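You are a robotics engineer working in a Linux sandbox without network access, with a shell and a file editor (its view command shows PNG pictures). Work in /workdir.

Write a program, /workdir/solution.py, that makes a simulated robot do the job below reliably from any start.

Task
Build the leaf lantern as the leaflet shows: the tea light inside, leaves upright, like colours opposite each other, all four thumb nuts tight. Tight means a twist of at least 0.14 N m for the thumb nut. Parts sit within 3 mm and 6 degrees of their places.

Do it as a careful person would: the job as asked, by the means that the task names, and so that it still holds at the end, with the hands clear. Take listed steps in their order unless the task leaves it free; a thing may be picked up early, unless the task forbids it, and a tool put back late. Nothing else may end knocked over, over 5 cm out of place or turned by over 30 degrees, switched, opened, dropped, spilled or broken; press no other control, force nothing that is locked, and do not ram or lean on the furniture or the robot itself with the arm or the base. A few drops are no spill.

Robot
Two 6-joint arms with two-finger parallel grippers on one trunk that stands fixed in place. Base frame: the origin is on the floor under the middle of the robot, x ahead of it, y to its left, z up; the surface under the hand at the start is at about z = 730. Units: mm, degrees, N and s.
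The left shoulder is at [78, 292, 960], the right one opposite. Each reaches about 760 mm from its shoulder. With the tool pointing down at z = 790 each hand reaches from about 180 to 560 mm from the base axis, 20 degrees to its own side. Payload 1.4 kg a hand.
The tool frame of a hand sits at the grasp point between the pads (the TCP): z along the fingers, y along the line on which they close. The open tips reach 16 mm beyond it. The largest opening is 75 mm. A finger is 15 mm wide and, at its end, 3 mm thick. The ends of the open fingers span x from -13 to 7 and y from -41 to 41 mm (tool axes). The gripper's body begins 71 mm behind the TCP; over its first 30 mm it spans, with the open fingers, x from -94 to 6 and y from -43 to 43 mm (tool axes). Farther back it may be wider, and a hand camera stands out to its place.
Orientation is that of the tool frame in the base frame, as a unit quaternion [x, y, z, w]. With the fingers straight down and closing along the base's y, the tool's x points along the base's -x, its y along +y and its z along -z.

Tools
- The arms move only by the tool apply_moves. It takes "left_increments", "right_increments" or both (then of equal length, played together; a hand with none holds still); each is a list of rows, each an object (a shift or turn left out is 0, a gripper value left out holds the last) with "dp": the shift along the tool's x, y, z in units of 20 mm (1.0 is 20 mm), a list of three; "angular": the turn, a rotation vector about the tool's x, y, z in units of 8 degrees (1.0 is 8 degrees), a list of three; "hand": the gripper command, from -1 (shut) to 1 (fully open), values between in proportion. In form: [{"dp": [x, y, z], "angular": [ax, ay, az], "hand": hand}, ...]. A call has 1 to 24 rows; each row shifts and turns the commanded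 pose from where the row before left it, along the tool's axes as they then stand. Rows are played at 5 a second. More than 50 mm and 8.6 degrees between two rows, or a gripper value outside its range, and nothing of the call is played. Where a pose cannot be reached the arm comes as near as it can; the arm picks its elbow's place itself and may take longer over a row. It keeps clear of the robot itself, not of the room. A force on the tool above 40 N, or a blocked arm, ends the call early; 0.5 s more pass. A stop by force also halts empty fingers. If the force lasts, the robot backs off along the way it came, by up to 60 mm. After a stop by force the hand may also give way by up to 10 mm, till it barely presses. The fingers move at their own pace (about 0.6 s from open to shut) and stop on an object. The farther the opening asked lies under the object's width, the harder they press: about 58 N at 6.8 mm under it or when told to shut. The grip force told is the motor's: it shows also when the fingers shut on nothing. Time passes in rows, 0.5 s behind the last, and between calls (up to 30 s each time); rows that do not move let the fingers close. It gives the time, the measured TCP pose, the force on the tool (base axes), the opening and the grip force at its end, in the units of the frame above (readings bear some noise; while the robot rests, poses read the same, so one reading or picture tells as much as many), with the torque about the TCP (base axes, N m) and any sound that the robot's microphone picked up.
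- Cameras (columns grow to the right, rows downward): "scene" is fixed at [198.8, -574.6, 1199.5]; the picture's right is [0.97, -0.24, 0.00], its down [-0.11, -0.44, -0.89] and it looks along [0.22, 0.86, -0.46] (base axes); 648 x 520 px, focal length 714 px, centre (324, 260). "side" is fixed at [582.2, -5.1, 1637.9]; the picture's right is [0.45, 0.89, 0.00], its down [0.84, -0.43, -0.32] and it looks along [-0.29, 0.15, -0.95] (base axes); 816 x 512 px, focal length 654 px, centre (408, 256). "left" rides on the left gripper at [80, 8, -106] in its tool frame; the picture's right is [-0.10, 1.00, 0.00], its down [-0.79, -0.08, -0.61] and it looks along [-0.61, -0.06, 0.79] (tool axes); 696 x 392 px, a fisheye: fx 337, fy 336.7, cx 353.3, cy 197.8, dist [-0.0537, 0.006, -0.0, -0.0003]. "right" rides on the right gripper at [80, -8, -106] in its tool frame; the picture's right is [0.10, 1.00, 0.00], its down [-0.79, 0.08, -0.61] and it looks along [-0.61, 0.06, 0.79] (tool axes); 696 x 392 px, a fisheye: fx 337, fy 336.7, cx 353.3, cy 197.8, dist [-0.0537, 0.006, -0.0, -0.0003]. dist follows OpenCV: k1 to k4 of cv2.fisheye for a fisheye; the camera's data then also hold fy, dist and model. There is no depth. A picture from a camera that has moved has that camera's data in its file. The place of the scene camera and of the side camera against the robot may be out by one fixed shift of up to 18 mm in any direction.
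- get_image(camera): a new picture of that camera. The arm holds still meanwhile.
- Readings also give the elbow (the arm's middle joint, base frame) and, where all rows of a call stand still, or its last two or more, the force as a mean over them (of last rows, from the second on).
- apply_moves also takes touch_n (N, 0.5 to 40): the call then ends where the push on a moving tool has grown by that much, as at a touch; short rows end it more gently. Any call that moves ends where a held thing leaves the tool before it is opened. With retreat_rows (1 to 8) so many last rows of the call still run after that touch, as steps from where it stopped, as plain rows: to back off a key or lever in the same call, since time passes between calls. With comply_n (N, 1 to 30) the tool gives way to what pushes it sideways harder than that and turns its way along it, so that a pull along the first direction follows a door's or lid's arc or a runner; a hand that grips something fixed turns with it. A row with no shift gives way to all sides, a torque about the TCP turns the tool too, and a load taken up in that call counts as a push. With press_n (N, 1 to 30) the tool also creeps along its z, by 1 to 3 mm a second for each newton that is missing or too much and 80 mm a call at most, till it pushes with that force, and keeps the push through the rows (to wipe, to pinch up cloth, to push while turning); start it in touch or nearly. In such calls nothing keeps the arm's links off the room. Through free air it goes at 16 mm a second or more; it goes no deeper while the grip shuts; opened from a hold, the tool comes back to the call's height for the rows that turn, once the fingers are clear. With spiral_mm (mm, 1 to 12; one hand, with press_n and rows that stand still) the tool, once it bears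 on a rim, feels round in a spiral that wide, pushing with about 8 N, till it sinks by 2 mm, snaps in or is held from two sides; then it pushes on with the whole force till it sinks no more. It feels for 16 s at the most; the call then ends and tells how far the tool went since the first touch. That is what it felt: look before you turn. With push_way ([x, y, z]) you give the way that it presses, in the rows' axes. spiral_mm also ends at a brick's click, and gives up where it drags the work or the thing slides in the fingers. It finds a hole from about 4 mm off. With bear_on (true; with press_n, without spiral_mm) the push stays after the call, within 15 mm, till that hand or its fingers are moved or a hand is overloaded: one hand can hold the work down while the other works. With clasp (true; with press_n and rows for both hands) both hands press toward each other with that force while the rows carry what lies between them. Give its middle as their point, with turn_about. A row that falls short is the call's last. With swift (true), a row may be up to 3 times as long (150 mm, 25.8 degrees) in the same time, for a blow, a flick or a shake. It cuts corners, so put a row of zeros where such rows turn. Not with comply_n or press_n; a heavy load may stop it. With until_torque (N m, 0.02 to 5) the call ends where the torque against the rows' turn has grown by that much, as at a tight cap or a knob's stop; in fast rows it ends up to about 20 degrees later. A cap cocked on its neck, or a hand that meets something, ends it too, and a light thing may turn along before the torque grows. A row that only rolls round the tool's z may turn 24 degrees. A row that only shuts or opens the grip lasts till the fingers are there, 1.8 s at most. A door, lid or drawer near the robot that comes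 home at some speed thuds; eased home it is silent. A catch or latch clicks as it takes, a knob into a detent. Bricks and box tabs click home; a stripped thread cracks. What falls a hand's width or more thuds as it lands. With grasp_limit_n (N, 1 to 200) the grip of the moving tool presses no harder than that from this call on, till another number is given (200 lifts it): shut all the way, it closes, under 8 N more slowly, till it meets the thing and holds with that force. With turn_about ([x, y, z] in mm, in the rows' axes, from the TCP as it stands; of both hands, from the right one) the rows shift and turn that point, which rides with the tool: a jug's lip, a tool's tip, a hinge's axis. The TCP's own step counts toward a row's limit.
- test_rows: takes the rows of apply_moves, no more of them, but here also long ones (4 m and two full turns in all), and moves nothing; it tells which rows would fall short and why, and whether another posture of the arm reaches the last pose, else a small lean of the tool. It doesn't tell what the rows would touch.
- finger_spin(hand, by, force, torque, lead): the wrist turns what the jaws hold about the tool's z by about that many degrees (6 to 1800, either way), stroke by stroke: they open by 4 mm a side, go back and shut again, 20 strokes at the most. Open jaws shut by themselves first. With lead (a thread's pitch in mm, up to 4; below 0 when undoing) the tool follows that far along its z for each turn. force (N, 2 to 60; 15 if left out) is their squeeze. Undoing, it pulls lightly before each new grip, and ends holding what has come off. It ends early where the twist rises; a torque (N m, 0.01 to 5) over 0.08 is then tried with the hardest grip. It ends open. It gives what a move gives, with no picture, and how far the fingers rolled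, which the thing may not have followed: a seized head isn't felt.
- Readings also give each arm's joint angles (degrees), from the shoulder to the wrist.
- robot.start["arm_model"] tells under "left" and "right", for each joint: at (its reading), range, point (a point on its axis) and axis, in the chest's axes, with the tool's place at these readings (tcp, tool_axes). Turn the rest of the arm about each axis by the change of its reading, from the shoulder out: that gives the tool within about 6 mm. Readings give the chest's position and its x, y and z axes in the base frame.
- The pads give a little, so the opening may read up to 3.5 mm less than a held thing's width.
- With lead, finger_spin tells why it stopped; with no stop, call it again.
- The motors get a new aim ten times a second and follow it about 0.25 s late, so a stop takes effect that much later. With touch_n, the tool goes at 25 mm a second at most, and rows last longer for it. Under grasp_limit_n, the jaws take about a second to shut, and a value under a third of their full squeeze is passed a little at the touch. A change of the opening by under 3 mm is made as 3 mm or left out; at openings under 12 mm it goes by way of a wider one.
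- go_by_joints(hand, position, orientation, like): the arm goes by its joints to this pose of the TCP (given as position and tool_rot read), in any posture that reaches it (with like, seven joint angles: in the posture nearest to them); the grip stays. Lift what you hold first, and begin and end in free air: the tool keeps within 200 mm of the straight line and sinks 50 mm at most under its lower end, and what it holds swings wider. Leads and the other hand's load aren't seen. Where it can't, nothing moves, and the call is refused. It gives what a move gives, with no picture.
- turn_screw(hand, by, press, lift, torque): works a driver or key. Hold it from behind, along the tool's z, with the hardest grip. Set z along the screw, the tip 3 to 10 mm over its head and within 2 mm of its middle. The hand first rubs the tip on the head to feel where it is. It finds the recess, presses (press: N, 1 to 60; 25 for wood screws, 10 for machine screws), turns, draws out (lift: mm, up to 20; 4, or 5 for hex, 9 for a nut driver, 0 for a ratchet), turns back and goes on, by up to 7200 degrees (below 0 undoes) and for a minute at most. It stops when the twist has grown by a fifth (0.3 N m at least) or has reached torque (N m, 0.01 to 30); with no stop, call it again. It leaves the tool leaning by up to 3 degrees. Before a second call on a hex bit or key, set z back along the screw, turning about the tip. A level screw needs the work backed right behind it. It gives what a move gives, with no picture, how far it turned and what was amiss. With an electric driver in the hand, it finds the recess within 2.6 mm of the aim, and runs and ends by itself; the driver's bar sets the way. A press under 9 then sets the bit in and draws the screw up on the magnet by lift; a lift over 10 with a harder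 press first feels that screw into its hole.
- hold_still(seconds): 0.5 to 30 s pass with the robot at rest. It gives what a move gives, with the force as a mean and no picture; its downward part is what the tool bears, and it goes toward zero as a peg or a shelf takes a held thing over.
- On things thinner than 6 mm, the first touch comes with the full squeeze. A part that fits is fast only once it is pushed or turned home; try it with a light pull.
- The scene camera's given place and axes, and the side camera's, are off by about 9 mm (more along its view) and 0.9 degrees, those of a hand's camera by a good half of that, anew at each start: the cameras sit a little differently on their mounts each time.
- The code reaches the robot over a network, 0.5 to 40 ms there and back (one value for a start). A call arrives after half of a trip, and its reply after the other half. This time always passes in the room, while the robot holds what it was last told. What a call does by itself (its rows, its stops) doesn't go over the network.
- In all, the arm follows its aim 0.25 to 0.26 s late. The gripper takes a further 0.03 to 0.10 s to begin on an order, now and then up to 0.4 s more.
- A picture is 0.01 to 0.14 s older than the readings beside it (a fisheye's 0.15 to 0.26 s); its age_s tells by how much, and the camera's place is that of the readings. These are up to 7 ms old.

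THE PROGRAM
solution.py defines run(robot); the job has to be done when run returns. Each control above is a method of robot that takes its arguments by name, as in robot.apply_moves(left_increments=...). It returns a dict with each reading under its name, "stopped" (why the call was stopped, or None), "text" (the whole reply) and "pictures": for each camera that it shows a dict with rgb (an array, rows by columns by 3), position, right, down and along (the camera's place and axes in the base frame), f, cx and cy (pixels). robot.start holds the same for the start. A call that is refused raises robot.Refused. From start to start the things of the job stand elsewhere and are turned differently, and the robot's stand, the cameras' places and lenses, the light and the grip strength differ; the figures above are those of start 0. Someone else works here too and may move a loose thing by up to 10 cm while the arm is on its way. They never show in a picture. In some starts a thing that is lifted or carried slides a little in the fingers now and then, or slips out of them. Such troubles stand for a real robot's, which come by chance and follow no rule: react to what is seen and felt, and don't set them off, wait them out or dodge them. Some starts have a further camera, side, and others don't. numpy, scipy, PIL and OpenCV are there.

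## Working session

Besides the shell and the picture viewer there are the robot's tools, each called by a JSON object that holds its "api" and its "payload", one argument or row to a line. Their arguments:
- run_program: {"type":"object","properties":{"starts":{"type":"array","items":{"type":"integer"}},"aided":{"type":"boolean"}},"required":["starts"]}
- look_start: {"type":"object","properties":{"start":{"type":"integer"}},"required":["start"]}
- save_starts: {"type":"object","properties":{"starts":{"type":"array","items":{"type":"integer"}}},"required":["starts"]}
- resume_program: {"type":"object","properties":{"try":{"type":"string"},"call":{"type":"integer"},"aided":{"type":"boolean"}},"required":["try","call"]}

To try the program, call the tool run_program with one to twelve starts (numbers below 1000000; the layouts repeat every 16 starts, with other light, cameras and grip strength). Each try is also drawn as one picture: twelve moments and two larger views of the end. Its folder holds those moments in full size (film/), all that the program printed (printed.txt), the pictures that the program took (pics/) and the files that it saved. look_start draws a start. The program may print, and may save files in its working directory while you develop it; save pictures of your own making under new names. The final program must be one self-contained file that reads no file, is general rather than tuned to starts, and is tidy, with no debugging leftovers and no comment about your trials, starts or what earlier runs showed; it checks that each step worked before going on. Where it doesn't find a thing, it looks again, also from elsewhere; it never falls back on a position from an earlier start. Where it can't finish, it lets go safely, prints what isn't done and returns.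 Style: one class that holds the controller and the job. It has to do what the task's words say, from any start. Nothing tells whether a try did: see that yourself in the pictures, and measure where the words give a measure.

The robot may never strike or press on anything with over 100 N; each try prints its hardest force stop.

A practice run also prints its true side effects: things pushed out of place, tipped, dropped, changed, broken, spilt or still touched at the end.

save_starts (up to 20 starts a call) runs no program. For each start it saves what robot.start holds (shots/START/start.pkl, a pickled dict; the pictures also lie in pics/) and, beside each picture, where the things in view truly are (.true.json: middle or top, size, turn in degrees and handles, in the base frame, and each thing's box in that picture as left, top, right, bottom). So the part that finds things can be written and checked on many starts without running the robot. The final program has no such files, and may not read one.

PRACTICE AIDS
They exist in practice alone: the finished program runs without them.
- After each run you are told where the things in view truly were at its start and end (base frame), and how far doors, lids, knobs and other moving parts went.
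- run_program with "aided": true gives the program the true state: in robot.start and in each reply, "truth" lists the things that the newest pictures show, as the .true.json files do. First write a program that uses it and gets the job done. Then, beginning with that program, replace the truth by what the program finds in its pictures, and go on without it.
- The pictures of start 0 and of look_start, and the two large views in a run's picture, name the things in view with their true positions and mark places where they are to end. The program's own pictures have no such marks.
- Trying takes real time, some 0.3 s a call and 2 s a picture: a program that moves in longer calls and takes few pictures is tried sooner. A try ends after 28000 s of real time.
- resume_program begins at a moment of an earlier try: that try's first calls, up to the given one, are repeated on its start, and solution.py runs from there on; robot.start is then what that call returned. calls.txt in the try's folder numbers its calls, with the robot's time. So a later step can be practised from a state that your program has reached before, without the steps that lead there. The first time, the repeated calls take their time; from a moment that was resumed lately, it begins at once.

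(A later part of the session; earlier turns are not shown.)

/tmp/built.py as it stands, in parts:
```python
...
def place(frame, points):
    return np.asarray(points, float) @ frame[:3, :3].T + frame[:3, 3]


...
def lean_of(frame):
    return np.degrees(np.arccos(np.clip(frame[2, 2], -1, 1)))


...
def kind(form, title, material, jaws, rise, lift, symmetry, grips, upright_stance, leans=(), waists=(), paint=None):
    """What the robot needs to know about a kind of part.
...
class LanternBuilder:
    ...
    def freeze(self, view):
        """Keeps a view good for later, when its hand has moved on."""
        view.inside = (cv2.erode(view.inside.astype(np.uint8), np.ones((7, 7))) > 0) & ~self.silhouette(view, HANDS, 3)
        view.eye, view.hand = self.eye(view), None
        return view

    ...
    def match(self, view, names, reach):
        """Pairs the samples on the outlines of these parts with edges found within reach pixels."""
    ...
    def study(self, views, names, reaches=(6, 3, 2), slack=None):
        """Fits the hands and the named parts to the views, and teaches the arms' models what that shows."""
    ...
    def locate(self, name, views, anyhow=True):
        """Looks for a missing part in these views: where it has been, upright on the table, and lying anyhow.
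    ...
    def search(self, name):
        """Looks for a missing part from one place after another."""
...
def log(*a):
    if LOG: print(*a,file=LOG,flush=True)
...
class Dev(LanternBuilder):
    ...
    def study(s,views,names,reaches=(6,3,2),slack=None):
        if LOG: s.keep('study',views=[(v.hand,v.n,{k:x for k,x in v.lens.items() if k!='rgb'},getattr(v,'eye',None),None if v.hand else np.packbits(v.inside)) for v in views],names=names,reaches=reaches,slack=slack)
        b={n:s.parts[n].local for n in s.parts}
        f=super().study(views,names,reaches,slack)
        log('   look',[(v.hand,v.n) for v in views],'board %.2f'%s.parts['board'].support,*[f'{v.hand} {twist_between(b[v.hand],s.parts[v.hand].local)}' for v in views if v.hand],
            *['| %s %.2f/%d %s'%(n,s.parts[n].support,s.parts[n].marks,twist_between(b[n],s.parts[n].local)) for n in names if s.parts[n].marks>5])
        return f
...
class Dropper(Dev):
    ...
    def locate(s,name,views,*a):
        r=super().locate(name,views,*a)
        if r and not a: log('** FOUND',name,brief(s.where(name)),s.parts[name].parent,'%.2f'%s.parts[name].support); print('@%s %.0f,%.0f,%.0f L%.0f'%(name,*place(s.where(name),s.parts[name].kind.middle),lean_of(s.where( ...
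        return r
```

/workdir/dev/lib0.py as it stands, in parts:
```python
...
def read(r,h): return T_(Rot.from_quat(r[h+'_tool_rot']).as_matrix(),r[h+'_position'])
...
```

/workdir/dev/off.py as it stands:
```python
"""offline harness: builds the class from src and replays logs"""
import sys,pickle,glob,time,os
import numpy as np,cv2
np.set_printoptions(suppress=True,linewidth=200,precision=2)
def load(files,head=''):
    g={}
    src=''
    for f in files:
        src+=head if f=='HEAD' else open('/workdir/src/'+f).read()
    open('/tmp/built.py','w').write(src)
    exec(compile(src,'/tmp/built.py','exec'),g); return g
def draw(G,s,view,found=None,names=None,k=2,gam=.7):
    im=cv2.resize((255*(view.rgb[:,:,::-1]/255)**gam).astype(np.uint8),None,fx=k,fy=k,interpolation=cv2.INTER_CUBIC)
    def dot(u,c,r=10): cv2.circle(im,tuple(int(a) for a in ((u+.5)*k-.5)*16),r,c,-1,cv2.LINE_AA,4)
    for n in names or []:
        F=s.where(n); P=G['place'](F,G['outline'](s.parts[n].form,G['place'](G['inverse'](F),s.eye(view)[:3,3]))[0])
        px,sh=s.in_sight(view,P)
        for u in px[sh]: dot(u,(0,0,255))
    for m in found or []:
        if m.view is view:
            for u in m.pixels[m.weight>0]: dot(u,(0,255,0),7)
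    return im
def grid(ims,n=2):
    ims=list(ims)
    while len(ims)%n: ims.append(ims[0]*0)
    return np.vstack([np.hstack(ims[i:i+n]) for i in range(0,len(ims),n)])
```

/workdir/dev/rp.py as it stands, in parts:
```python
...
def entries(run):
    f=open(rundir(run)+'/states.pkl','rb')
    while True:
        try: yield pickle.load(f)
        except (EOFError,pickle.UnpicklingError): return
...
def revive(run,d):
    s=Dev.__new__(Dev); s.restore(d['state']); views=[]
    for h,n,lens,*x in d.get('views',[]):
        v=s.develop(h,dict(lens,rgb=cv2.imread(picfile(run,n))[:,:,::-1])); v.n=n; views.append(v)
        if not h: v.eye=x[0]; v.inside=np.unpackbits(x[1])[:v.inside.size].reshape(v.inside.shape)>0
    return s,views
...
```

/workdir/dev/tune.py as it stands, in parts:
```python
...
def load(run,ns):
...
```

View /workdir/v/a.png

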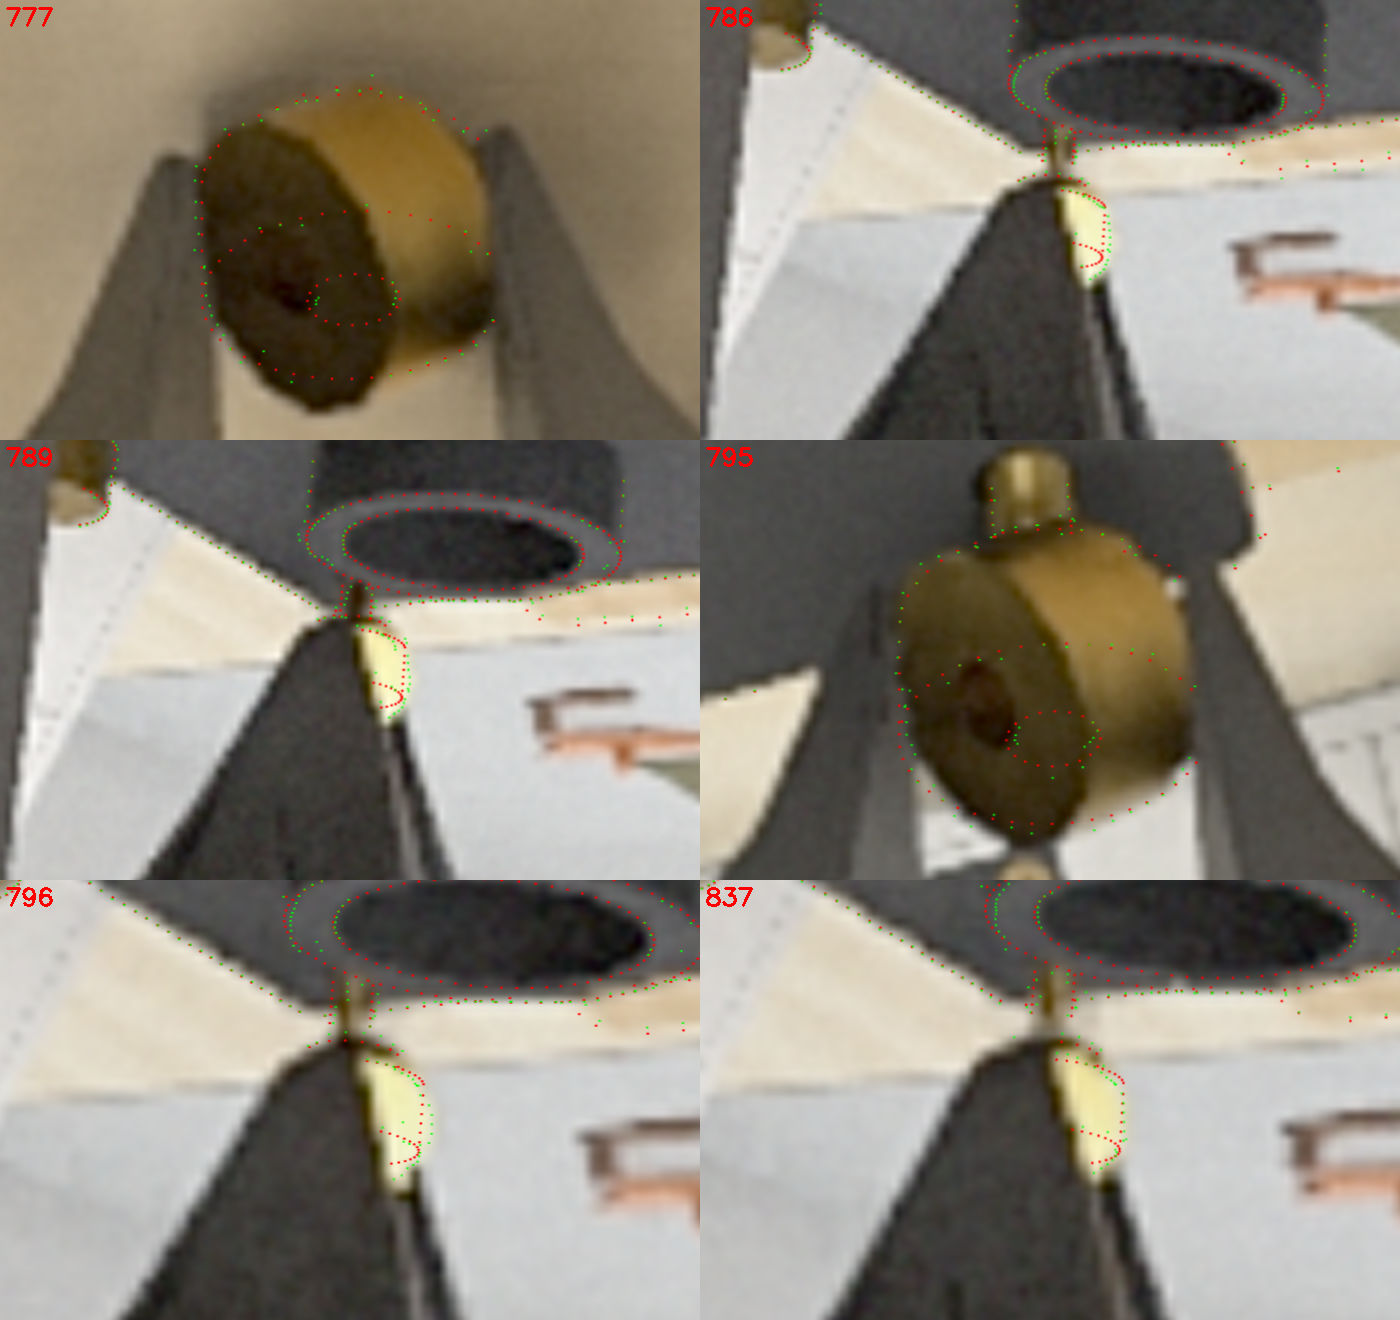

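```bash
cd /workdir; cat src/d_vision.py
```

```text
    # ------------------------------------------------------------------------ seeing

    def add(self, name, form, local, parent=None, slack=None):
        self.parts[name] = SimpleNamespace(
            kind=KINDS.get(name.rstrip("0123")), form=form, local=local, parent=parent, rest=None, slack=slack,
            spread=np.zeros((6, 6)), support=0.0, marks=0.0, haunts=[], lost_at=local[:3, 3])

    def chain(self, name):
        while name:
            yield name
            name = self.parts[name].parent

    def family(self, name):
        """The part and all that moves with it."""
        return [other for other in self.parts if name in self.chain(other)]

    def where(self, name):
        frame = np.eye(4)
        for link in self.chain(name):
            frame = self.parts[link].local @ frame
        return frame

    def attach(self, name, parent):
        """From now on the part moves with that parent."""
        part = self.parts[name]
        part.local, part.parent = inverse(self.where(parent)) @ self.where(name), parent

    def eye(self, view):
        return self.where(view.hand) @ self.arms[view.hand].mount if view.hand else view.eye

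    def silhouette(self, view, names, margin):
        """The pixels that these parts cover, with a margin."""
        covered = np.zeros(view.inside.shape, np.uint8)
        for name in names:
            for body in self.parts[name].form.solids:
                points = place(inverse(self.eye(view)) @ self.where(name), body.points)
                starts = points[:, None, None]
                points = (starts + np.linspace(0, 1, 5)[:, None] * (points[:, None] - starts)).reshape(-1, 3)
                points = points[points[:, 2] > 0.3 * length(points)]
                if len(points) > 2:
                    cv2.fillConvexPoly(covered, cv2.convexHull(project(view.lens, points).astype(np.int32)), 1)
        return cv2.dilate(covered, np.ones((2 * margin + 1,) * 2)) > 0

    def freeze(self, view):
        """Keeps a view good for later, when its hand has moved on."""
        view.inside = (cv2.erode(view.inside.astype(np.uint8), np.ones((7, 7))) > 0) & ~self.silhouette(view, HANDS, 3)
        view.eye, view.hand = self.eye(view), None
        return view

    @staticmethod
    def develop(hand, picture):
        rgb = picture["rgb"].astype(np.float32)
        rows, columns = np.indices(rgb.shape[:2])
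        inside = np.hypot(columns - picture["cx"], rows - picture["cy"]) < 0.99 * picture["f"]
        inside[:3], inside[-3:], inside[:, :3], inside[:, -3:] = False, False, False, False
        smooth = cv2.blur(rgb, (2, 1))
        grain = np.median(length(smooth[:, 2:] - smooth[:, :-2])[inside[:, 1:-1]])
        return SimpleNamespace(hand=hand, lens=picture, rgb=rgb, inside=inside, grain=grain)

    def in_sight(self, view, points, through=None):
        """Pixels of the points, and which of them the picture shows, if it could see through that part."""
        eye = self.eye(view)
        pixels = project(view.lens, place(inverse(eye), points))
        height, width = view.inside.shape
        cells = np.clip(pixels.round().astype(int), 0, [width - 1, height - 1])
        shown = view.inside[cells[:, 1], cells[:, 0]]
        for name, part in self.parts.items():
            if name in HANDS and not view.hand or name == through:
                continue
            frame = inverse(self.where(name))
            rest = np.nonzero(shown)[0]
            local, origin = place(frame, points[rest]), place(frame, eye[:3, 3])
            blocked = hidden(part.form, origin, local, -0.4)
            if name in HANDS:
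                near = length(local) < 40
                blocked |= ~near & hidden(part.form, origin, local, 1.5)
            shown[rest[blocked]] = False
        return pixels, shown

    def dark_behind(self, view, points):
        """Which of the points are seen against a black thing."""
        eye, result = self.eye(view)[:3, 3], np.zeros(len(points), bool)
        for name, part in self.parts.items():
            if part.form.dark and name not in PANES and (view.hand or name not in HANDS):
                frame = inverse(self.where(name))
                result |= hidden(part.form, place(frame, eye), place(frame, points + 300 * unit(points - eye)), -0.4)
        return result

    def match(self, view, names, reach):
        """Pairs the samples on the outlines of these parts with edges found within reach pixels."""
        eye = self.eye(view)
        rows, owners = [], []
        for name in names:
            frame, form = self.where(name), self.parts[name].form
            points, tangents, outward, dark = outline(form, place(inverse(frame), eye[:3, 3]))
            axes = frame[:3, :3].T
            rows.append(np.hstack([points, place(frame, points), tangents @ axes, outward @ axes, dark[:, None]]))
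            owners += [name] * len(points)
        rows, owners = np.vstack(rows), np.array(owners)
        pixels, shown = self.in_sight(view, rows[:, 3:6])
        local, points, tangents, outward, dark = np.split(rows[shown], [3, 6, 9, 12], 1)
        pixels, owners, dark = pixels[shown], owners[shown], dark[:, 0] > 0
        if not len(pixels):
            return None
        along, outside = (project(view.lens, place(inverse(eye), points + 0.2 * way)) - pixels for way in (tangents, outward))
        density = np.minimum(length(along) / 0.2, 1.0)
        along = unit(along)
        across = along[:, ::-1] * [1, -1]
        across[(across * outside).sum(1) < 0] *= -1
        crease = length(outward) == 0
        crease[dark] |= self.dark_behind(view, points[dark] + 1.2 * unit(outward[dark])) & (length(outward[dark]) > 0.01)

        # A crease close beside another edge would be mistaken for it.
        a, b = cKDTree(pixels).query_pairs(max(3.5, min(reach, 6)), output_type="ndarray").T
        beside = (np.abs((along[a] * along[b]).sum(1)) > 0.9) & (np.abs(((pixels[a] - pixels[b]) * across[a]).sum(1)) > 0.6)
        crowded = np.zeros(len(pixels), bool)
        crowded[a[beside]] = crowded[b[beside]] = True

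        steps = np.arange(-reach - 1.25, reach + 1.3, 0.5)
        profile = 0
        for slide in (-0.8, 0, 0.8):
            spots = (pixels[:, None] + steps[:, None] * across[:, None] + slide * along[:, None]).astype(np.float32)
            profile = profile + cv2.remap(view.rgb, spots, None, cv2.INTER_CUBIC, borderMode=cv2.BORDER_REPLICATE) / 3
        light = (np.maximum(profile, 0) / 255) ** 2.2
        change = profile[:, 3:] - profile[:, :-3]
        slope, contrast = length(light[:, 3:] - light[:, :-3]), length(change)[:, 1:-1]
        offsets = (steps[3:] + steps[:-3])[1:-1] / 2
        peak = (slope[:, 1:-1] >= slope[:, :-2]) & (slope[:, 1:-1] > slope[:, 2:])
        brighter = np.maximum(change[..., 0], change[..., 0] - change[..., 2])[:, 1:-1] > 0
        peak &= np.where((dark & ~crease)[:, None], brighter | (contrast < 15), True)
        peak &= np.where((dark & crease)[:, None], contrast < 60, True)
        score = peak * np.sqrt(contrast) * np.exp(-0.5 * (offsets / reach) ** 2)
        index, best = np.arange(len(pixels)), score.argmax(1)
        low, top, high = (slope[index, best + k] for k in range(3))
        offset = offsets[best] + 0.25 * (low - high) / np.minimum(low - 2 * top + high, -1e-9)
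        strength = np.where(score.max(1) > 0, contrast[index, best], 0)
        usable = ~(crease & crowded)
        weight = usable * (strength > max(5, 2 * view.grain)) * density * np.minimum(strength / 20, 1) ** 2
        return SimpleNamespace(view=view, owners=owners, local=local, across=across, weight=weight,
                               telling=usable * density * ~crease,
                               pixels=pixels + np.clip(offset, -reach - 1, reach + 1)[:, None] * across)

    def misfit(self, marks, free):
        """Distances from the outlines to their edges, in pixels, and how they change with the free poses."""
        eye = self.eye(marks.view)
        points = np.zeros_like(marks.local)
        links = {}
        for name in set(marks.owners):
            own = marks.owners == name
            points[own] = place(self.where(name), marks.local[own])
            for link in self.chain(name):
                links[link] = links.get(link, 0) + own
        links[marks.view.hand] = links.get(marks.view.hand, 0) - np.ones(len(points))
        pixels = project(marks.view.lens, place(inverse(eye), points + np.vstack([np.zeros(3), 0.01 * np.eye(3)])[:, None]))
        errors = ((pixels - marks.pixels) * marks.across).sum(-1)
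        gradient = (errors[1:] - errors[0]).T / 0.01
        jacobian = np.zeros((len(points), len(free), 6))
        for slot, name in enumerate(free):
            if name in links:
                frame = self.where(name)
                pull = gradient @ frame[:3, :3] * links[name][:, None]
                jacobian[:, slot] = np.hstack([pull, np.radians(np.cross(place(inverse(frame), points), pull))])
        return errors[0], jacobian.reshape(len(points), -1)

    def fit(self, views, priors, names, reaches):
        """Moves parts and hands until the outlines of the named parts lie on the edges in the pictures.

        priors gives, for each one that may move, its likeliest pose and the covariance of that."""
        stiffness = block_diag(*[np.linalg.inv(spread) for _, spread in priors.values()])
        for reach in reaches:
            found = [marks for marks in (self.match(view, names, reach) for view in views) if marks]
            tolerance = max(0.5, reach / 4)
            for _ in range(3):
                normal = stiffness.copy()
                drifts = [twist_between(mean, self.parts[name].local) for name, (mean, _) in priors.items()]
                pull = stiffness @ np.concatenate(drifts)
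                for marks in found:
                    errors, jacobian = self.misfit(marks, priors)
                    weight = marks.weight / (1 + (errors / tolerance) ** 2) ** 1.5 / (1.5 * tolerance) ** 2
                    normal += jacobian.T @ (jacobian * weight[:, None])
                    pull += jacobian.T @ (weight * errors)
                for name, step in zip(priors, np.linalg.solve(normal, -pull).reshape(-1, 6)):
                    self.parts[name].local = nudged(self.parts[name].local, step)
        spread = np.linalg.inv(normal)
        for slot, name in enumerate(priors):
            self.parts[name].spread = spread[6 * slot:6 * slot + 6, 6 * slot:6 * slot + 6]
        agreed = [(marks, (np.abs(self.misfit(marks, priors)[0]) < 1.0) & (marks.weight > 0)) for marks in found]
        for name in names:
            part = self.parts[name]
            part.marks = sum((marks.telling * (marks.owners == name)).sum() for marks in found)
            fitting = sum((marks.telling * good * (marks.owners == name)).sum() for marks, good in agreed)
            part.support = fitting / max(part.marks, 1e-9)
        return found

    def snap(self, hand):
        return self.develop(hand, self.robot.get_image(camera=hand)["pictures"][hand])

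    def study(self, views, names, reaches=(6, 3, 2), slack=None):
        """Fits the hands and the named parts to the views, and teaches the arms' models what that shows."""
        hands = [view.hand for view in views if view.hand]
        priors = {hand: self.expected(hand) for hand in hands}
        for name in names:
            part = self.parts[name]
            give = (slack or {}).get(name, part.slack)
            held = part.parent in HANDS
            if held and name in POSTS + PANES:
                part.local = inverse(centred(inverse(part.local), True))
            priors[name] = (part.local if part.rest is None else part.rest,
                            carried_spread(inverse(part.local) @ pose(PAD) if held else np.eye(4), give))
        found = self.fit(views, priors, ["board", *names], reaches)
        if self.parts["board"].support < 0.65 and self.follow_board(views, priors, names):
            priors.update({hand: self.expected(hand) for hand in hands})
            found = self.fit(views, priors, ["board", *names], reaches)
        if self.parts["board"].support > 0.55:
            for hand in hands:
                self.learn(hand, *priors[hand])
        return found

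    def follow_board(self, views, priors, names):
        """The board lies loose on the table. Where it fits badly, sees whether it has slid, and returns whether so."""
        board = self.parts["board"]
        if board.marks < 40:
            return False
        kept = {name: copy(part) for name, part in self.parts.items()}
        self.note(self.reply)
        self.fit(views, {"board": (board.local, np.diag(np.square([8, 8, 0.3, 0.1, 0.1, 1.5])))}, ["board"], (24, 16, 10, 6, 3, 2))
        slide = inverse(upright([*board.local[:2, 3], 0], yaw_of(board.local)))
        slid = board.support > 0.85 and np.diag(board.spread)[:2].max() < 1
        for name, part in kept.items():
            vars(self.parts[name]).update(vars(part))
        if slid:
            for arm in self.arms.values():
                arm.stand = slide @ arm.stand
            self.parts["platform"].local = slide @ self.parts["platform"].local
            self.note(self.reply)
            for name in names:
                self.parts[name].local = priors[name][0]
        return slid

    def agreement(self, name):
        """Share of the outlines of a part and its family that lay on edges at the last fit, and how much of them was in sight."""
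        parts = [self.parts[other] for other in self.family(name)]
        marks = sum(part.marks for part in parts)
        return sum(part.support * part.marks for part in parts) / max(marks, 1e-9), marks

    def regain(self, views, name, guesses, margin=0.1, least=0.6):
        """Tries other poses for a part that fits badly. Returns whether one was clearly better."""
        part = self.parts[name]
        spread = carried_spread(inverse(part.local) @ pose(PAD) if part.parent in HANDS else np.eye(4), 3 * np.array(part.slack))
        share, marks = self.agreement(name)
        best, before, enough = (share + margin, part.local), part.local, max(20, 0.6 * marks)
        for guess in guesses:
            part.local = guess
            self.fit(views, {name: (guess, spread)}, self.family(name), (8, 4, 2))
            share, marks = self.agreement(name)
            if share > max(best[0], least) and marks > enough:
                best = (share, part.local)
        part.local = best[1]
        return part.local is not before
```

```bash
cd /workdir/dev; cat > q13.py <<'E'
import glob,re,os,collections
import numpy as np
allv=collections.defaultdict(list)
for R in sorted(glob.glob('/workdir/runs/03[3-8]_*')):
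    L=open(R+'/log.txt').read().split('\n'); cur=None
    def flush():
        if cur and cur['s']:
            k=cur['name'].rstrip('0123'); v=[x for x in cur['s'].values()]
            allv[k].append(min(v[:3]))
            if min(v[:3])<0.72: print(os.path.basename(R),cur['name'],cur['grip'],' '.join('%d:%.2f'%x for x in cur['s'].items()),cur['end'])
    for l in L:
        if l.startswith('>> pick'):
            flush(); w=l.split(); cur=dict(name=w[3],s={},end='',grip=re.search(r'z\[[^]]*\]',l).group(0)) if re.match('nut|light|dome',w[3]) else None
        elif cur and l.startswith('   look'):
            n=int(re.search(r"', (\d+)\)",l).group(1)); m=re.search(r'\| %s ([\d.]+)/(\d+)'%cur['name'],l)
            if m: cur['s'][n]=float(m.group(1))
        elif cur and (l.startswith('>> insert') or l.startswith('!! TR')):
            cur['end']=l[:60] if l[0]=='!' else ''; flush(); cur=None
for k,v in allv.items(): print(k,len(v),np.percentile(v,[2,5,10,25,50]).round(2))
E
python3 q13.py
```

```text
033_start66 light z[ 0.37 -0.21 -0.91] 35:0.82 37:0.80 39:0.68 43:0.72 45:0.95 
033_start66 dome z[ 0.33  0.09 -0.94] 1548:0.82 1550:0.76 1552:0.71 1555:0.75 1557:0.85 
033_start67 nut2 z[-0.   -0.17 -0.98] 636:0.29 !! TROUBLE 636 the thumb nut is not where it was
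033_start69 light z[ 0.41  0.11 -0.91] 149:0.84 151:0.71 153:0.67 157:0.67 159:0.61 
033_start69 dome z[ 0.32  0.56 -0.77] 1510:0.72 1512:0.67 1514:0.63 1516:0.71 1518:0.68 
033_start71 dome z[ 0.33  0.09 -0.94] 55:0.81 57:0.63 59:0.72 61:0.77 63:0.82 
033_start71 light z[ 0.  0. -1.] 103:0.78 105:0.71 107:0.76 109:0.86 111:0.93 
033_start72 dome z[ 0.5   0.   -0.87] 1445:0.69 1447:0.65 1449:0.72 1451:0.76 1453:0.83 
033_start73 dome z[ 0.25  0.43 -0.87] 1701:0.78 1703:0.74 1705:0.62 1707:0.82 1709:0.78 
033_start74 light z[ 0.09 -0.33 -0.94] 35:0.89 37:0.65 39:0.88 42:0.92 44:0.94 
033_start75 light z[ 0.43  0.25 -0.87] 35:0.84 37:0.68 39:0.91 42:0.93 44:0.93 
033_start75 nut2 z[ 0.15 -0.09 -0.98] 759:0.26 !! TROUBLE 759 the thumb nut is not where it was
033_start75 dome z[ 0.48 -0.13 -0.87] 1589:0.79 1591:0.78 1593:0.69 1596:0.78 1598:0.84 
033_start76 dome z[ 0.62  0.17 -0.77] 1552:0.80 1554:0.67 1556:0.66 1558:0.79 1560:0.75 
033_start79 nut1 z[-0.   -0.17 -0.98] 895:0.14 !! TROUBLE 895 the thumb nut is not where it was
033_start79 dome z[ 0.62  0.17 -0.77] 1722:0.86 1724:0.70 1726:0.61 1728:0.63 1730:0.71 
034_start80 dome z[-0.25  0.07 -0.97] 1450:0.78 1452:0.74 1454:0.63 1457:0.67 1459:0.72 
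034_start81 light z[ 0.42  0.   -0.91] 35:0.90 37:0.87 39:0.65 42:0.84 44:0.82 
034_start81 dome z[ 0.35 -0.35 -0.87] 1440:0.86 1442:0.77 1444:0.70 1446:0.78 1448:0.88 
034_start84 nut1 z[ 0.56 -0.32 -0.77] 730:0.68 732:0.76 734:0.63 736:0.61 738:0.88 
034_start85 light z[ 0.37  0.21 -0.91] 151:0.90 153:0.71 155:0.96 159:0.94 161:0.96 
034_start85 dome z[ 0.56  0.32 -0.77] 1542:0.74 1544:0.64 1546:0.60 1548:0.73 1550:0.71 
034_start86 light z[-0.5   0.   -0.87] 34:0.54 36:0.63 38:0.54 !! TROUBLE 41 the tea light was not between the fingers
034_start86 nut2 z[0.98 0.   0.17] 591:0.68 593:0.59 595:0.57 597:0.60 599:0.62 
034_start86 dome z[ 0.09 -0.15 -0.98] 1544:0.61 1546:0.85 1548:0.76 1551:0.81 1553:0.83 
034_start90 light z[ 0.09 -0.33 -0.94] 38:0.87 40:0.71 42:0.84 45:0.96 47:0.85 
034_start90 dome z[ 0.64  0.   -0.77] 1485:0.72 1487:0.74 1489:0.62 1491:0.72 1493:0.73 
034_start91 light z[ 0.43  0.25 -0.87] 35:0.81 37:0.71 39:0.91 42:0.97 44:0.95 
034_start91 nut2 z[ 0.24  0.24 -0.94] 871:0.97 873:0.44 !! TROUBLE 873 the thumb nut is not where it was
034_start93 dome z[ 0.33 -0.09 -0.94] 1465:0.90 1467:0.91 1469:0.70 1472:0.86 1474:0.90 
034_start94 light z[-0.   -0.42 -0.91] 38:0.80 40:0.68 42:0.84 45:0.92 47:0.89 
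034_start94 dome z[ 0.    0.34 -0.94] 1423:0.76 1425:0.77 1427:0.70 1430:0.86 1432:0.89 
034_start95 light z[ 0.43  0.25 -0.87] 35:0.76 37:0.70 39:0.80 43:0.83 45:0.89 
034_start95 dome z[ 0.62  0.17 -0.77] 1542:0.79 1544:0.69 1546:0.52 1549:0.73 1551:0.64 
035_start100 nut1 z[ 0.62 -0.17 -0.77] 632:0.74 634:0.71 636:0.64 638:0.64 640:0.88 
035_start103 light z[ 0.  0. -1.] 107:0.90 109:0.76 111:0.71 113:0.72 115:0.88 
035_start103 light z[-0.3   0.3  -0.91] 152:0.71 154:0.65 156:0.67 160:0.69 162:0.81 
035_start103 dome z[ 0.15  0.09 -0.98] 736:0.89 738:0.82 740:0.71 742:0.89 744:0.88 
035_start107 light z[ 0.43  0.25 -0.87] 35:0.80 37:0.77 39:0.68 42:0.95 44:0.93 
035_start109 light z[ 0.21  0.37 -0.91] 35:0.80 37:0.83 39:0.71 41:0.66 43:0.90 
035_start109 nut2 z[ 0.24 -0.24 -0.94] 542:0.96 544:0.91 546:0.69 548:0.71 550:0.92 
035_start113 light z[ 0.42  0.   -0.91] 35:0.12 !! TROUBLE 35 the tea light is not where it was
035_start113 light z[-0.43  0.25 -0.87] 46:0.75 48:0.83 50:0.68 52:0.70 54:0.90 
035_start114 light z[ 0.71 -0.    0.71] 57:0.76 59:0.74 61:0.50 64:0.62 66:0.45 
035_start114 light z[ 0.41 -0.11 -0.91] 101:0.17 !! TROUBLE 101 the tea light is not where it was
035_start114 light z[ 0.41  0.11 -0.91] 121:0.33 !! TROUBLE 121 the tea light is not where it was
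035_start114 nut3 z[ 0.09  0.15 -0.98] 645:0.76 647:0.71 649:0.50 651:0.58 653:0.94 
035_start117 nut2 z[ 0.15 -0.09 -0.98] 56:0.11 !! TROUBLE 56 the thumb nut is not where it was
035_start117 light z[ 0.37  0.21 -0.91] 167:0.87 169:0.64 171:0.83 174:0.96 176:0.84 
036_start300 light z[ 0.35  0.35 -0.87] 35:0.93 37:0.62 39:0.72 43:0.76 45:0.94 
036_start301 light z[ 0.21  0.37 -0.91] 35:0.72 37:0.84 39:0.69 41:0.73 43:0.88 
036_start305 dome z[ 0.35 -0.35 -0.87] 1414:0.21 !! TROUBLE 1414 the dome is not where it was
036_start307 light z[ 0.    0.42 -0.91] 35:0.83 37:0.68 39:0.90 42:0.90 44:0.87 
036_start310 light z[-0.11  0.41 -0.91] 68:0.71 70:0.77 72:0.77 76:0.76 78:0.94 
036_start312 light z[ 0.48  0.13 -0.87] 35:0.80 37:0.84 39:0.67 41:0.69 43:0.92 
036_start314 light z[ 0.09 -0.33 -0.94] 38:0.80 40:0.74 42:0.70 44:0.96 46:0.96 
036_start315 light z[ 0.35  0.35 -0.87] 35:0.77 37:0.67 39:0.94 43:0.92 45:0.89 
037_start320 dome z[-0.25  0.07 -0.97] 1448:0.79 1450:0.81 1452:0.43 1455:0.37 1457:0.71 
037_start323 nut2 z[ 0.18 -0.18 -0.97] 631:0.86 633:0.88 637:0.67 639:0.87 
037_start324 light z[ 0.42  0.   -0.91] 35:0.85 37:0.68 39:0.90 42:0.94 44:0.89 
037_start325 light z[ 0.41  0.11 -0.91] 147:0.91 149:0.67 151:0.99 154:0.96 156:0.94 
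037_start325 nut2 z[-0.77  0.    0.64] 614:0.73 616:0.69 618:0.62 620:0.53 622:0.61 
037_start325 nut1 z[ 0.15 -0.09 -0.98] 699:0.12 !! TROUBLE 699 the thumb nut is not where it was
037_start325 nut3 z[ 0.77 -0.    0.64] 819:0.87 821:0.69 823:0.74 825:0.71 827:0.71 
037_start325 dome z[-0.98 -0.   -0.17] 1788:0.87 1790:0.92 1792:0.53 !! TROUBLE 1793 the right hand did not get there: stopped in
037_start325 dome z[-1.   -0.   -0.09] 1796:0.30 !! TROUBLE 1796 the dome is not where it was
037_start325 dome z[0.91 0.   0.42] 1807:0.80 1809:0.71 !! TROUBLE 1810 the right hand did not get there: stopped in
037_start325 dome z[0.77 0.   0.64] 1813:0.07 !! TROUBLE 1813 the dome is not where it was
037_start326 light z[-0.11  0.41 -0.91] 58:0.79 60:0.84 62:0.71 64:0.75 66:0.96 
037_start326 nut3 z[ 0.  0. -1.] 617:0.92 620:0.88 623:0.70 627:0.85 630:0.88 
037_start329 light z[-0.   -0.42 -0.91] 36:0.87 38:0.80 40:0.71 43:0.67 45:0.94 
037_start330 dome z[ 0.09 -0.    1.  ] 1866:0.50 1868:0.00 !! TROUBLE 1868 the dome is not where it was
037_start331 light z[ 0.43  0.25 -0.87] 35:0.87 37:0.67 39:0.91 43:0.93 45:0.92 
037_start334 light z[-0.   -0.34 -0.94] 38:0.78 40:0.73 42:0.65 45:0.64 47:0.96 
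037_start334 dome z[-0.09 -0.33 -0.94] 1475:0.67 1477:0.77 1479:0.77 1481:0.78 1483:0.98 
037_start339 nut1 z[-0.09  0.33 -0.94] 771:0.59 773:0.59 775:0.38 777:0.50 779:0.44 
038_start400 light z[-0.3   0.3  -0.91] 110:0.84 112:0.78 114:0.62 116:0.60 118:0.96 
038_start400 dome z[-0.22  0.13 -0.97] 1515:0.90 1517:0.77 1519:0.69 1523:0.62 1525:0.70 
038_start403 dome z[ 0.48  0.13 -0.87] 1512:0.70 1514:0.73 1516:0.72 1519:0.81 1521:0.93 
038_start405 light z[ 0.37  0.21 -0.91] 149:0.88 151:0.65 153:0.96 156:0.88 158:0.96 
038_start406 light z[-0.11  0.41 -0.91] 55:0.71 57:0.70 59:0.64 61:0.72 63:0.67 
038_start406 nut1 z[ 0.32 -0.56 -0.77] 636:0.07 !! TROUBLE 636 the thumb nut is not where it was
038_start408 light z[ 0.5   0.   -0.87] 35:0.72 37:0.70 39:0.65 41:0.67 43:0.88 
038_start409 light z[-0.   -0.42 -0.91] 36:0.84 38:0.81 40:0.70 45:0.67 47:0.94 
038_start410 nut0 z[ 0.12 -0.12 -0.98] 71:0.94 73:0.32 !! TROUBLE 73 the thumb nut is not where it was
038_start414 light z[-0.   -0.42 -0.91] 39:0.81 41:0.71 43:0.65 45:0.90 47:0.92 
light 91 [0.3  0.58 0.65 0.68 0.72]
nut 464 [0.52 0.75 0.82 0.87 0.9 ]
dome 92 [0.18 0.48 0.61 0.7  0.8 ]
```

```bash
cd /workdir; sed -n 1246,1274p runs/037_start339/log.txt | cut -c1-160; cd dev; cat q9.py; cat q8.py
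```

```text
>> recover
>> back_off left
  #756 apply_moves right 1 {} t 757.4 w 32.0 F [0.0, 0.9, -0.2] T [-0.08, -0.02, -0.01]  
>> back_off right
>> install [nut0 nut1 nut2 nut3] seat<[ 50.   50.  122.6] z[0. 0. 1.] yaw 0>
>> search nut1
>> travel right <[-180.26  -18.32  165.  ] z[ 0.  0. -1.] yaw 180> 75
>> travel left <[-110.04  398.57  231.85] z[ 0.   -0.01 -1.  ] yaw 175> clearance=-inf
  #757 apply_moves left 17 {} t 762.6 w 75.0 F [-0.7, -0.9, -0.4] T [0.01, -0.04, 0.0]  
  #758 apply_moves right 23 {} t 767.8 w 74.6 F [0.0, -2.3, 0.1] T [-0.01, -0.01, 0.03]  
   look [('right', 759)] board 1.00 right [-0.03  0.05 -0.1  -0.04 -0.03  0.08] | base 0.88/68 [ 0.04  0.36  0.09 -0.04  0.06 -1.29]
>> travel left <[-122.42   50.61  165.  ] z[ 0.  0. -1.] yaw 100> 75
>> travel right <[-109.69 -444.41  232.26] z[ 0.03 -0.   -1.  ] yaw 179> clearance=-inf
  #760 apply_moves right 21 {} t 774.1 w 74.6 F [0.8, -0.8, 0.4] T [-0.01, 0.01, 0.01]  
  #761 apply_moves left 16 {} t 777.9 w 75.0 F [-0.1, 1.1, -0.5] T [0.02, 0.01, 0.02]  
   look [('left', 762)] board 0.96 left [-0.62  0.74 -0.33 -0.14 -0.16  0.06] | base 0.90/110 [-0.21 -0.44  0.05 -0.03  0.12 -0.28]
>> travel right <[-122.42  -87.26  165.  ] z[ 0.  0. -1.] yaw -100> 75
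>> travel left <[-109.42  399.1   232.09] z[ 0. -0. -1.] yaw 175> clearance=-inf
  #763 apply_moves left 16 {} t 783.1 w 75.0 F [0.8, 0.3, 0.9] T [0.01, -0.03, 0.01]  
  #764 apply_moves right 17 {} t 787.1 w 74.6 F [0.3, 0.4, -0.3] T [-0.03, 0.01, 0.03]  
   look [('right', 765)] board 0.87 right [-0.15  0.8  -0.31 -0.06  0.01 -0.08] | base 0.89/123 [ 0.04  0.4   0.04 -0.11 -0.16  0.17]
>> travel left <[-163.89   26.67  165.  ] z[ 0.  0. -1.] yaw 140> 75
>> travel right <[-109.64 -443.74  232.32] z[ 0.03 -0.   -1.  ] yaw 179> clearance=-inf
  #766 apply_moves right 17 {} t 792.6 w 74.6 F [0.6, -0.4, 0.1] T [0.0, 0.01, 0.0]  
  #767 apply_moves left 20 {} t 797.2 w 75.0 F [0.8, -0.1, 0.3] T [0.02, 0.02, -0.02]  
   look [('left', 768)] board 1.00 left [-0.05 -0.31 -0.27 -0.03 -0.06  0.09] | base 0.91/73 [-0.16 -0.51 -0.05 -0.06  0.12 -0.15]
<< locate nut1 True 2.6s
** FOUND nut1 <[-136.7    19.05    0.01] z[0. 0. 1.] yaw 174> None 0.51
<< offset nut2 [-100.73    0.48   -0.17] 0.0s
from rp import *
d=[d for d in entries('038_start414') if d['tag']=='mark' and d['n']==495][0]
s=Dev.__new__(Dev); s.restore(d['state']); hand='left'
print(brief(s.where('left')),brief(s.where('right')))
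aim=mirrored(hand,*REST)
start,end=joints_of(hand,s.arms[hand].aim)[0],joints_of(hand,aim)[0]
print(start.round(),end.round())
for rise,angles in arcs(hand,start,end):
    poses=[s.true_pose(hand,tool_of(hand,a)) for a in angles]
    g=s.gaps(hand,poses[:20:2],[s.where('right')],(75,s.width('right'))).ravel()
    print(rise,g.round().astype(int))
    if rise>6: break
from rp import *
import time
def tilt_of(t): return np.degrees(np.arctan2(-t[2,0],-t[2,2]))
for run,name in (('037_start325','dome'),('037_start330','dome'),('037_start339','nut')):
    ds=[(d,n) for d in entries(run) if d['tag']=='mark' for n,p in {**d['state']['parts'],**d['state']['missing']}.items() if n.startswith(name) and p['parent'] is None and lean_of(p['local'])>60]
    for d,n in ds[:1]:
        s=Dev.__new__(Dev); s.restore(d['state']); s.barred=[]; s.parts.update(s.missing)
        W=s.where(n); R=inverse(s.where('platform'))@W
        print(run,d['n'],n,brief(W),'robot',R[:3,3].round(),'axis',R[:3,2].round(2),'base',brief(s.where('base')))
        p=s.plan_righting(n)
        print('   ',p and (p.hand,round(p.cost,1),tilt_of(p.grip).round(),place(p.grip,PAD).round(),(p.frame@p.grip)[:3,2].round(2)))
        kind=s.parts[n].kind; sk=s.skylines(n)
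        for w,t,spin in product(kind.waists,range(-175,180,5),kind.turns):
            f=W@spin; tool=f@grip(w,t)
            if tool[2,2]<-.6 and abs(tool[2,1])<.14:
                lift=max(0,1.5-s.headroom(gripper_skin(kind.opening),[tool],sk[0])); tool=shifted(tool,lift*Z)
                if lift<16 and (name=='nut' and t%15==0 or not fouls(kind,inverse(f)@tool)): print('     ',w,t,'lift %.1f'%lift,fouls(kind,inverse(f)@tool),tool[:3,2].round(2),[(round(s.strain(h,tool,kind.rise,kind.opening,sk),1),round(s.reach(h,[tool]))) for h in HANDS])
```

```bash
cd /workdir/dev; cat > q14.py <<'E'
"""collects the searches of the dev runs"""
from rp import *
import re
out=[]
for R in sorted(glob.glob('/workdir/runs/03[5-8]_*')):
    run=os.path.basename(R); L=open(R+'/log.txt').read().split('\n'); cur=None; cases=[]
    for i,l in enumerate(L):
        if l.startswith('>> search'): cur=dict(run=run,name=l.split()[2],looks=[])
        elif cur and l.startswith('   look'): cur['looks'].append(int(re.search(r"', (\d+)\)",l).group(1)))
        elif cur and l.startswith('<< locate') and 'True' in l:
            nxt=[float(m.group(1)) for x in L[i:i+60] if x.startswith('   look') for m in [re.search(r'\| %s ([\d.]+)/'%cur['name'],x)] if m][:4]
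            cur['found']=L[i+1][:90] if 'FOUND' in L[i+1] else ''; cur['next']=nxt
            if re.match('nut|light|dome',cur['name']) and len(cur['looks'])<=8: cases.append(cur)
            cur=None
    if not cases: continue
    want={n for c in cases for n in c['looks']}; E={}
    for d in entries(run):
        if d['tag']=='study' and d['views'][0][1] in want and d['views'][0][1] not in E: E[d['views'][0][1]]=d
    for c in cases: c['ds']=[E[n] for n in c['looks']]; out.append(c)
pickle.dump(out,open('/tmp/searches.pkl','wb')); print(len(out))
E
timeout 500 python3 q14.py
cat > q15.py <<'E'
from rp import *
import time
C=pickle.load(open('/tmp/searches.pkl','rb'))
def rebuild(c):
    views=[]
    for d in c['ds']:
        s,v=revive(c['run'],pickle.loads(pickle.dumps(d))); s.study(v,d['names'],d['reaches'],d['slack']); views.append(s.freeze(v[0]))
    return s,views
if __name__=='__main__':
  for c in C:
    if c['run']!='037_start339' or c['looks'][0]!=759: continue
    s,views=rebuild(c); name=c['name']; f=s.fit
    def fit(v,p,n,r):
        b=s.parts[name].local; o=f(v,p,n,r); P=s.parts[name]; print(place(b,P.kind.middle).round(1),'L%.0f'%lean_of(b),b[:3,2].round(2),'->',place(P.local,P.kind.middle).round(1),P.local[:3,2].round(2),'%.2f %d'%(P.support,P.marks)); return o
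    s.fit=fit; print(s.locate(name,views))
E
python3 q15.py
```

```text
120
[-105.2  -84.7    7. ] L0 [0. 0. 1.] -> [-104.2  -84.     7. ] [0. 0. 1.] 0.21 219
[-151.1  -64.7    7. ] L0 [0. 0. 1.] -> [-150.2  -66.     7. ] [0. 0. 1.] 0.12 235
[ 50.   50.  129.6] L0 [0. 0. 1.] -> [ 50.2  50.5 130.9] [-0.  0.  1.] 0.45 124
[-137.3   19.7    7. ] L0 [0. 0. 1.] -> [-136.7   19.     7.1] [0. 0. 1.] 0.61 237
[ -23.3 -254.8    7. ] L0 [0. 0. 1.] -> [ -22.8 -254.8    8.8] [-0.05  0.07  1.  ] 0.54 65
[ -66.8 -359.8    7. ] L0 [0. 0. 1.] -> [ -66.4 -359.8    7.4] [-0.04  0.01  1.  ] 0.63 26
[167.2 -73.3   7. ] L0 [0. 0. 1.] -> [162.4 -74.9   7. ] [-0. -0.  1.] 0.46 35
[-135.1   19.6   10.4] L90 [-1.   -0.08  0.  ] -> [-134.1   20.2   10.4] [-0.98 -0.2  -0.  ] 0.53 236
[-135.2   19.4   10.4] L90 [-0.96  0.28  0.  ] -> [-135.9   19.6   10.4] [-0.94  0.34 -0.  ] 0.46 239
[-135.6   18.5   10.4] L90 [-0.78  0.63  0.  ] -> [-135.5   18.7   10.4] [-0.72  0.69  0.  ] 0.52 242
[-137.4   20.3   10.4] L90 [ 0.77 -0.64  0.  ] -> [-138.4   21.4   10.4] [ 0.73 -0.68 -0.  ] 0.59 224
[-137.5   19.2   10.4] L90 [0.9  0.43 0.  ] -> [-138.6   19.3   10.4] [0.91 0.42 0.  ] 0.48 226
[-135.8   18.2   10.4] L90 [-0.48  0.88  0.  ] -> [-135.4   17.5   10.4] [-0.53  0.85  0.  ] 0.50 245
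[-135.9   20.2   10.4] L90 [-0.9  -0.44  0.  ] -> [-134.5   21.2   10.4] [-0.91 -0.42  0.  ] 0.53 239
[-137.3   18.3   10.4] L90 [0.33 0.94 0.  ] -> [-137.5   17.9   10.4] [ 0.35  0.94 -0.  ] 0.48 237
[-136.7   20.7   10.4] L90 [ 0.08 -1.    0.  ] -> [-137.    20.9   10.4] [ 0.06 -1.   -0.  ] 0.47 236
[-137.9   18.8   10.4] L90 [0.69 0.72 0.  ] -> [-137.5   19.1   10.4] [ 0.74  0.67 -0.  ] 0.44 227
[-136.    20.9   10.4] L90 [-0.28 -0.96  0.  ] -> [-136.3   22.    10.4] [-0.31 -0.95  0.  ] 0.50 234
[-138.1   19.8   10.4] L90 [ 0.98 -0.19  0.  ] -> [-140.2   19.9   10.4] [ 0.99 -0.14  0.  ] 0.54 218
[-137.5   21.    10.4] L90 [ 0.46 -0.89  0.  ] -> [-137.2   20.7   10.4] [ 0.5  -0.86 -0.  ] 0.53 224
[-136.7   20.     7. ] L0 [0. 0. 1.] -> [-136.7   19.     7.1] [0. 0. 1.] 0.63 238
[-135.9   20.5   10.4] L90 [-0.64 -0.76  0.  ] -> [-135.8   21.7   10.4] [-0.57 -0.82  0.  ] 0.43 248
[-136.9   18.6   10.4] L90 [-0.01  1.    0.  ] -> [-137.    17.7   10.4] [0.03 1.   0.  ] 0.51 237
True
```

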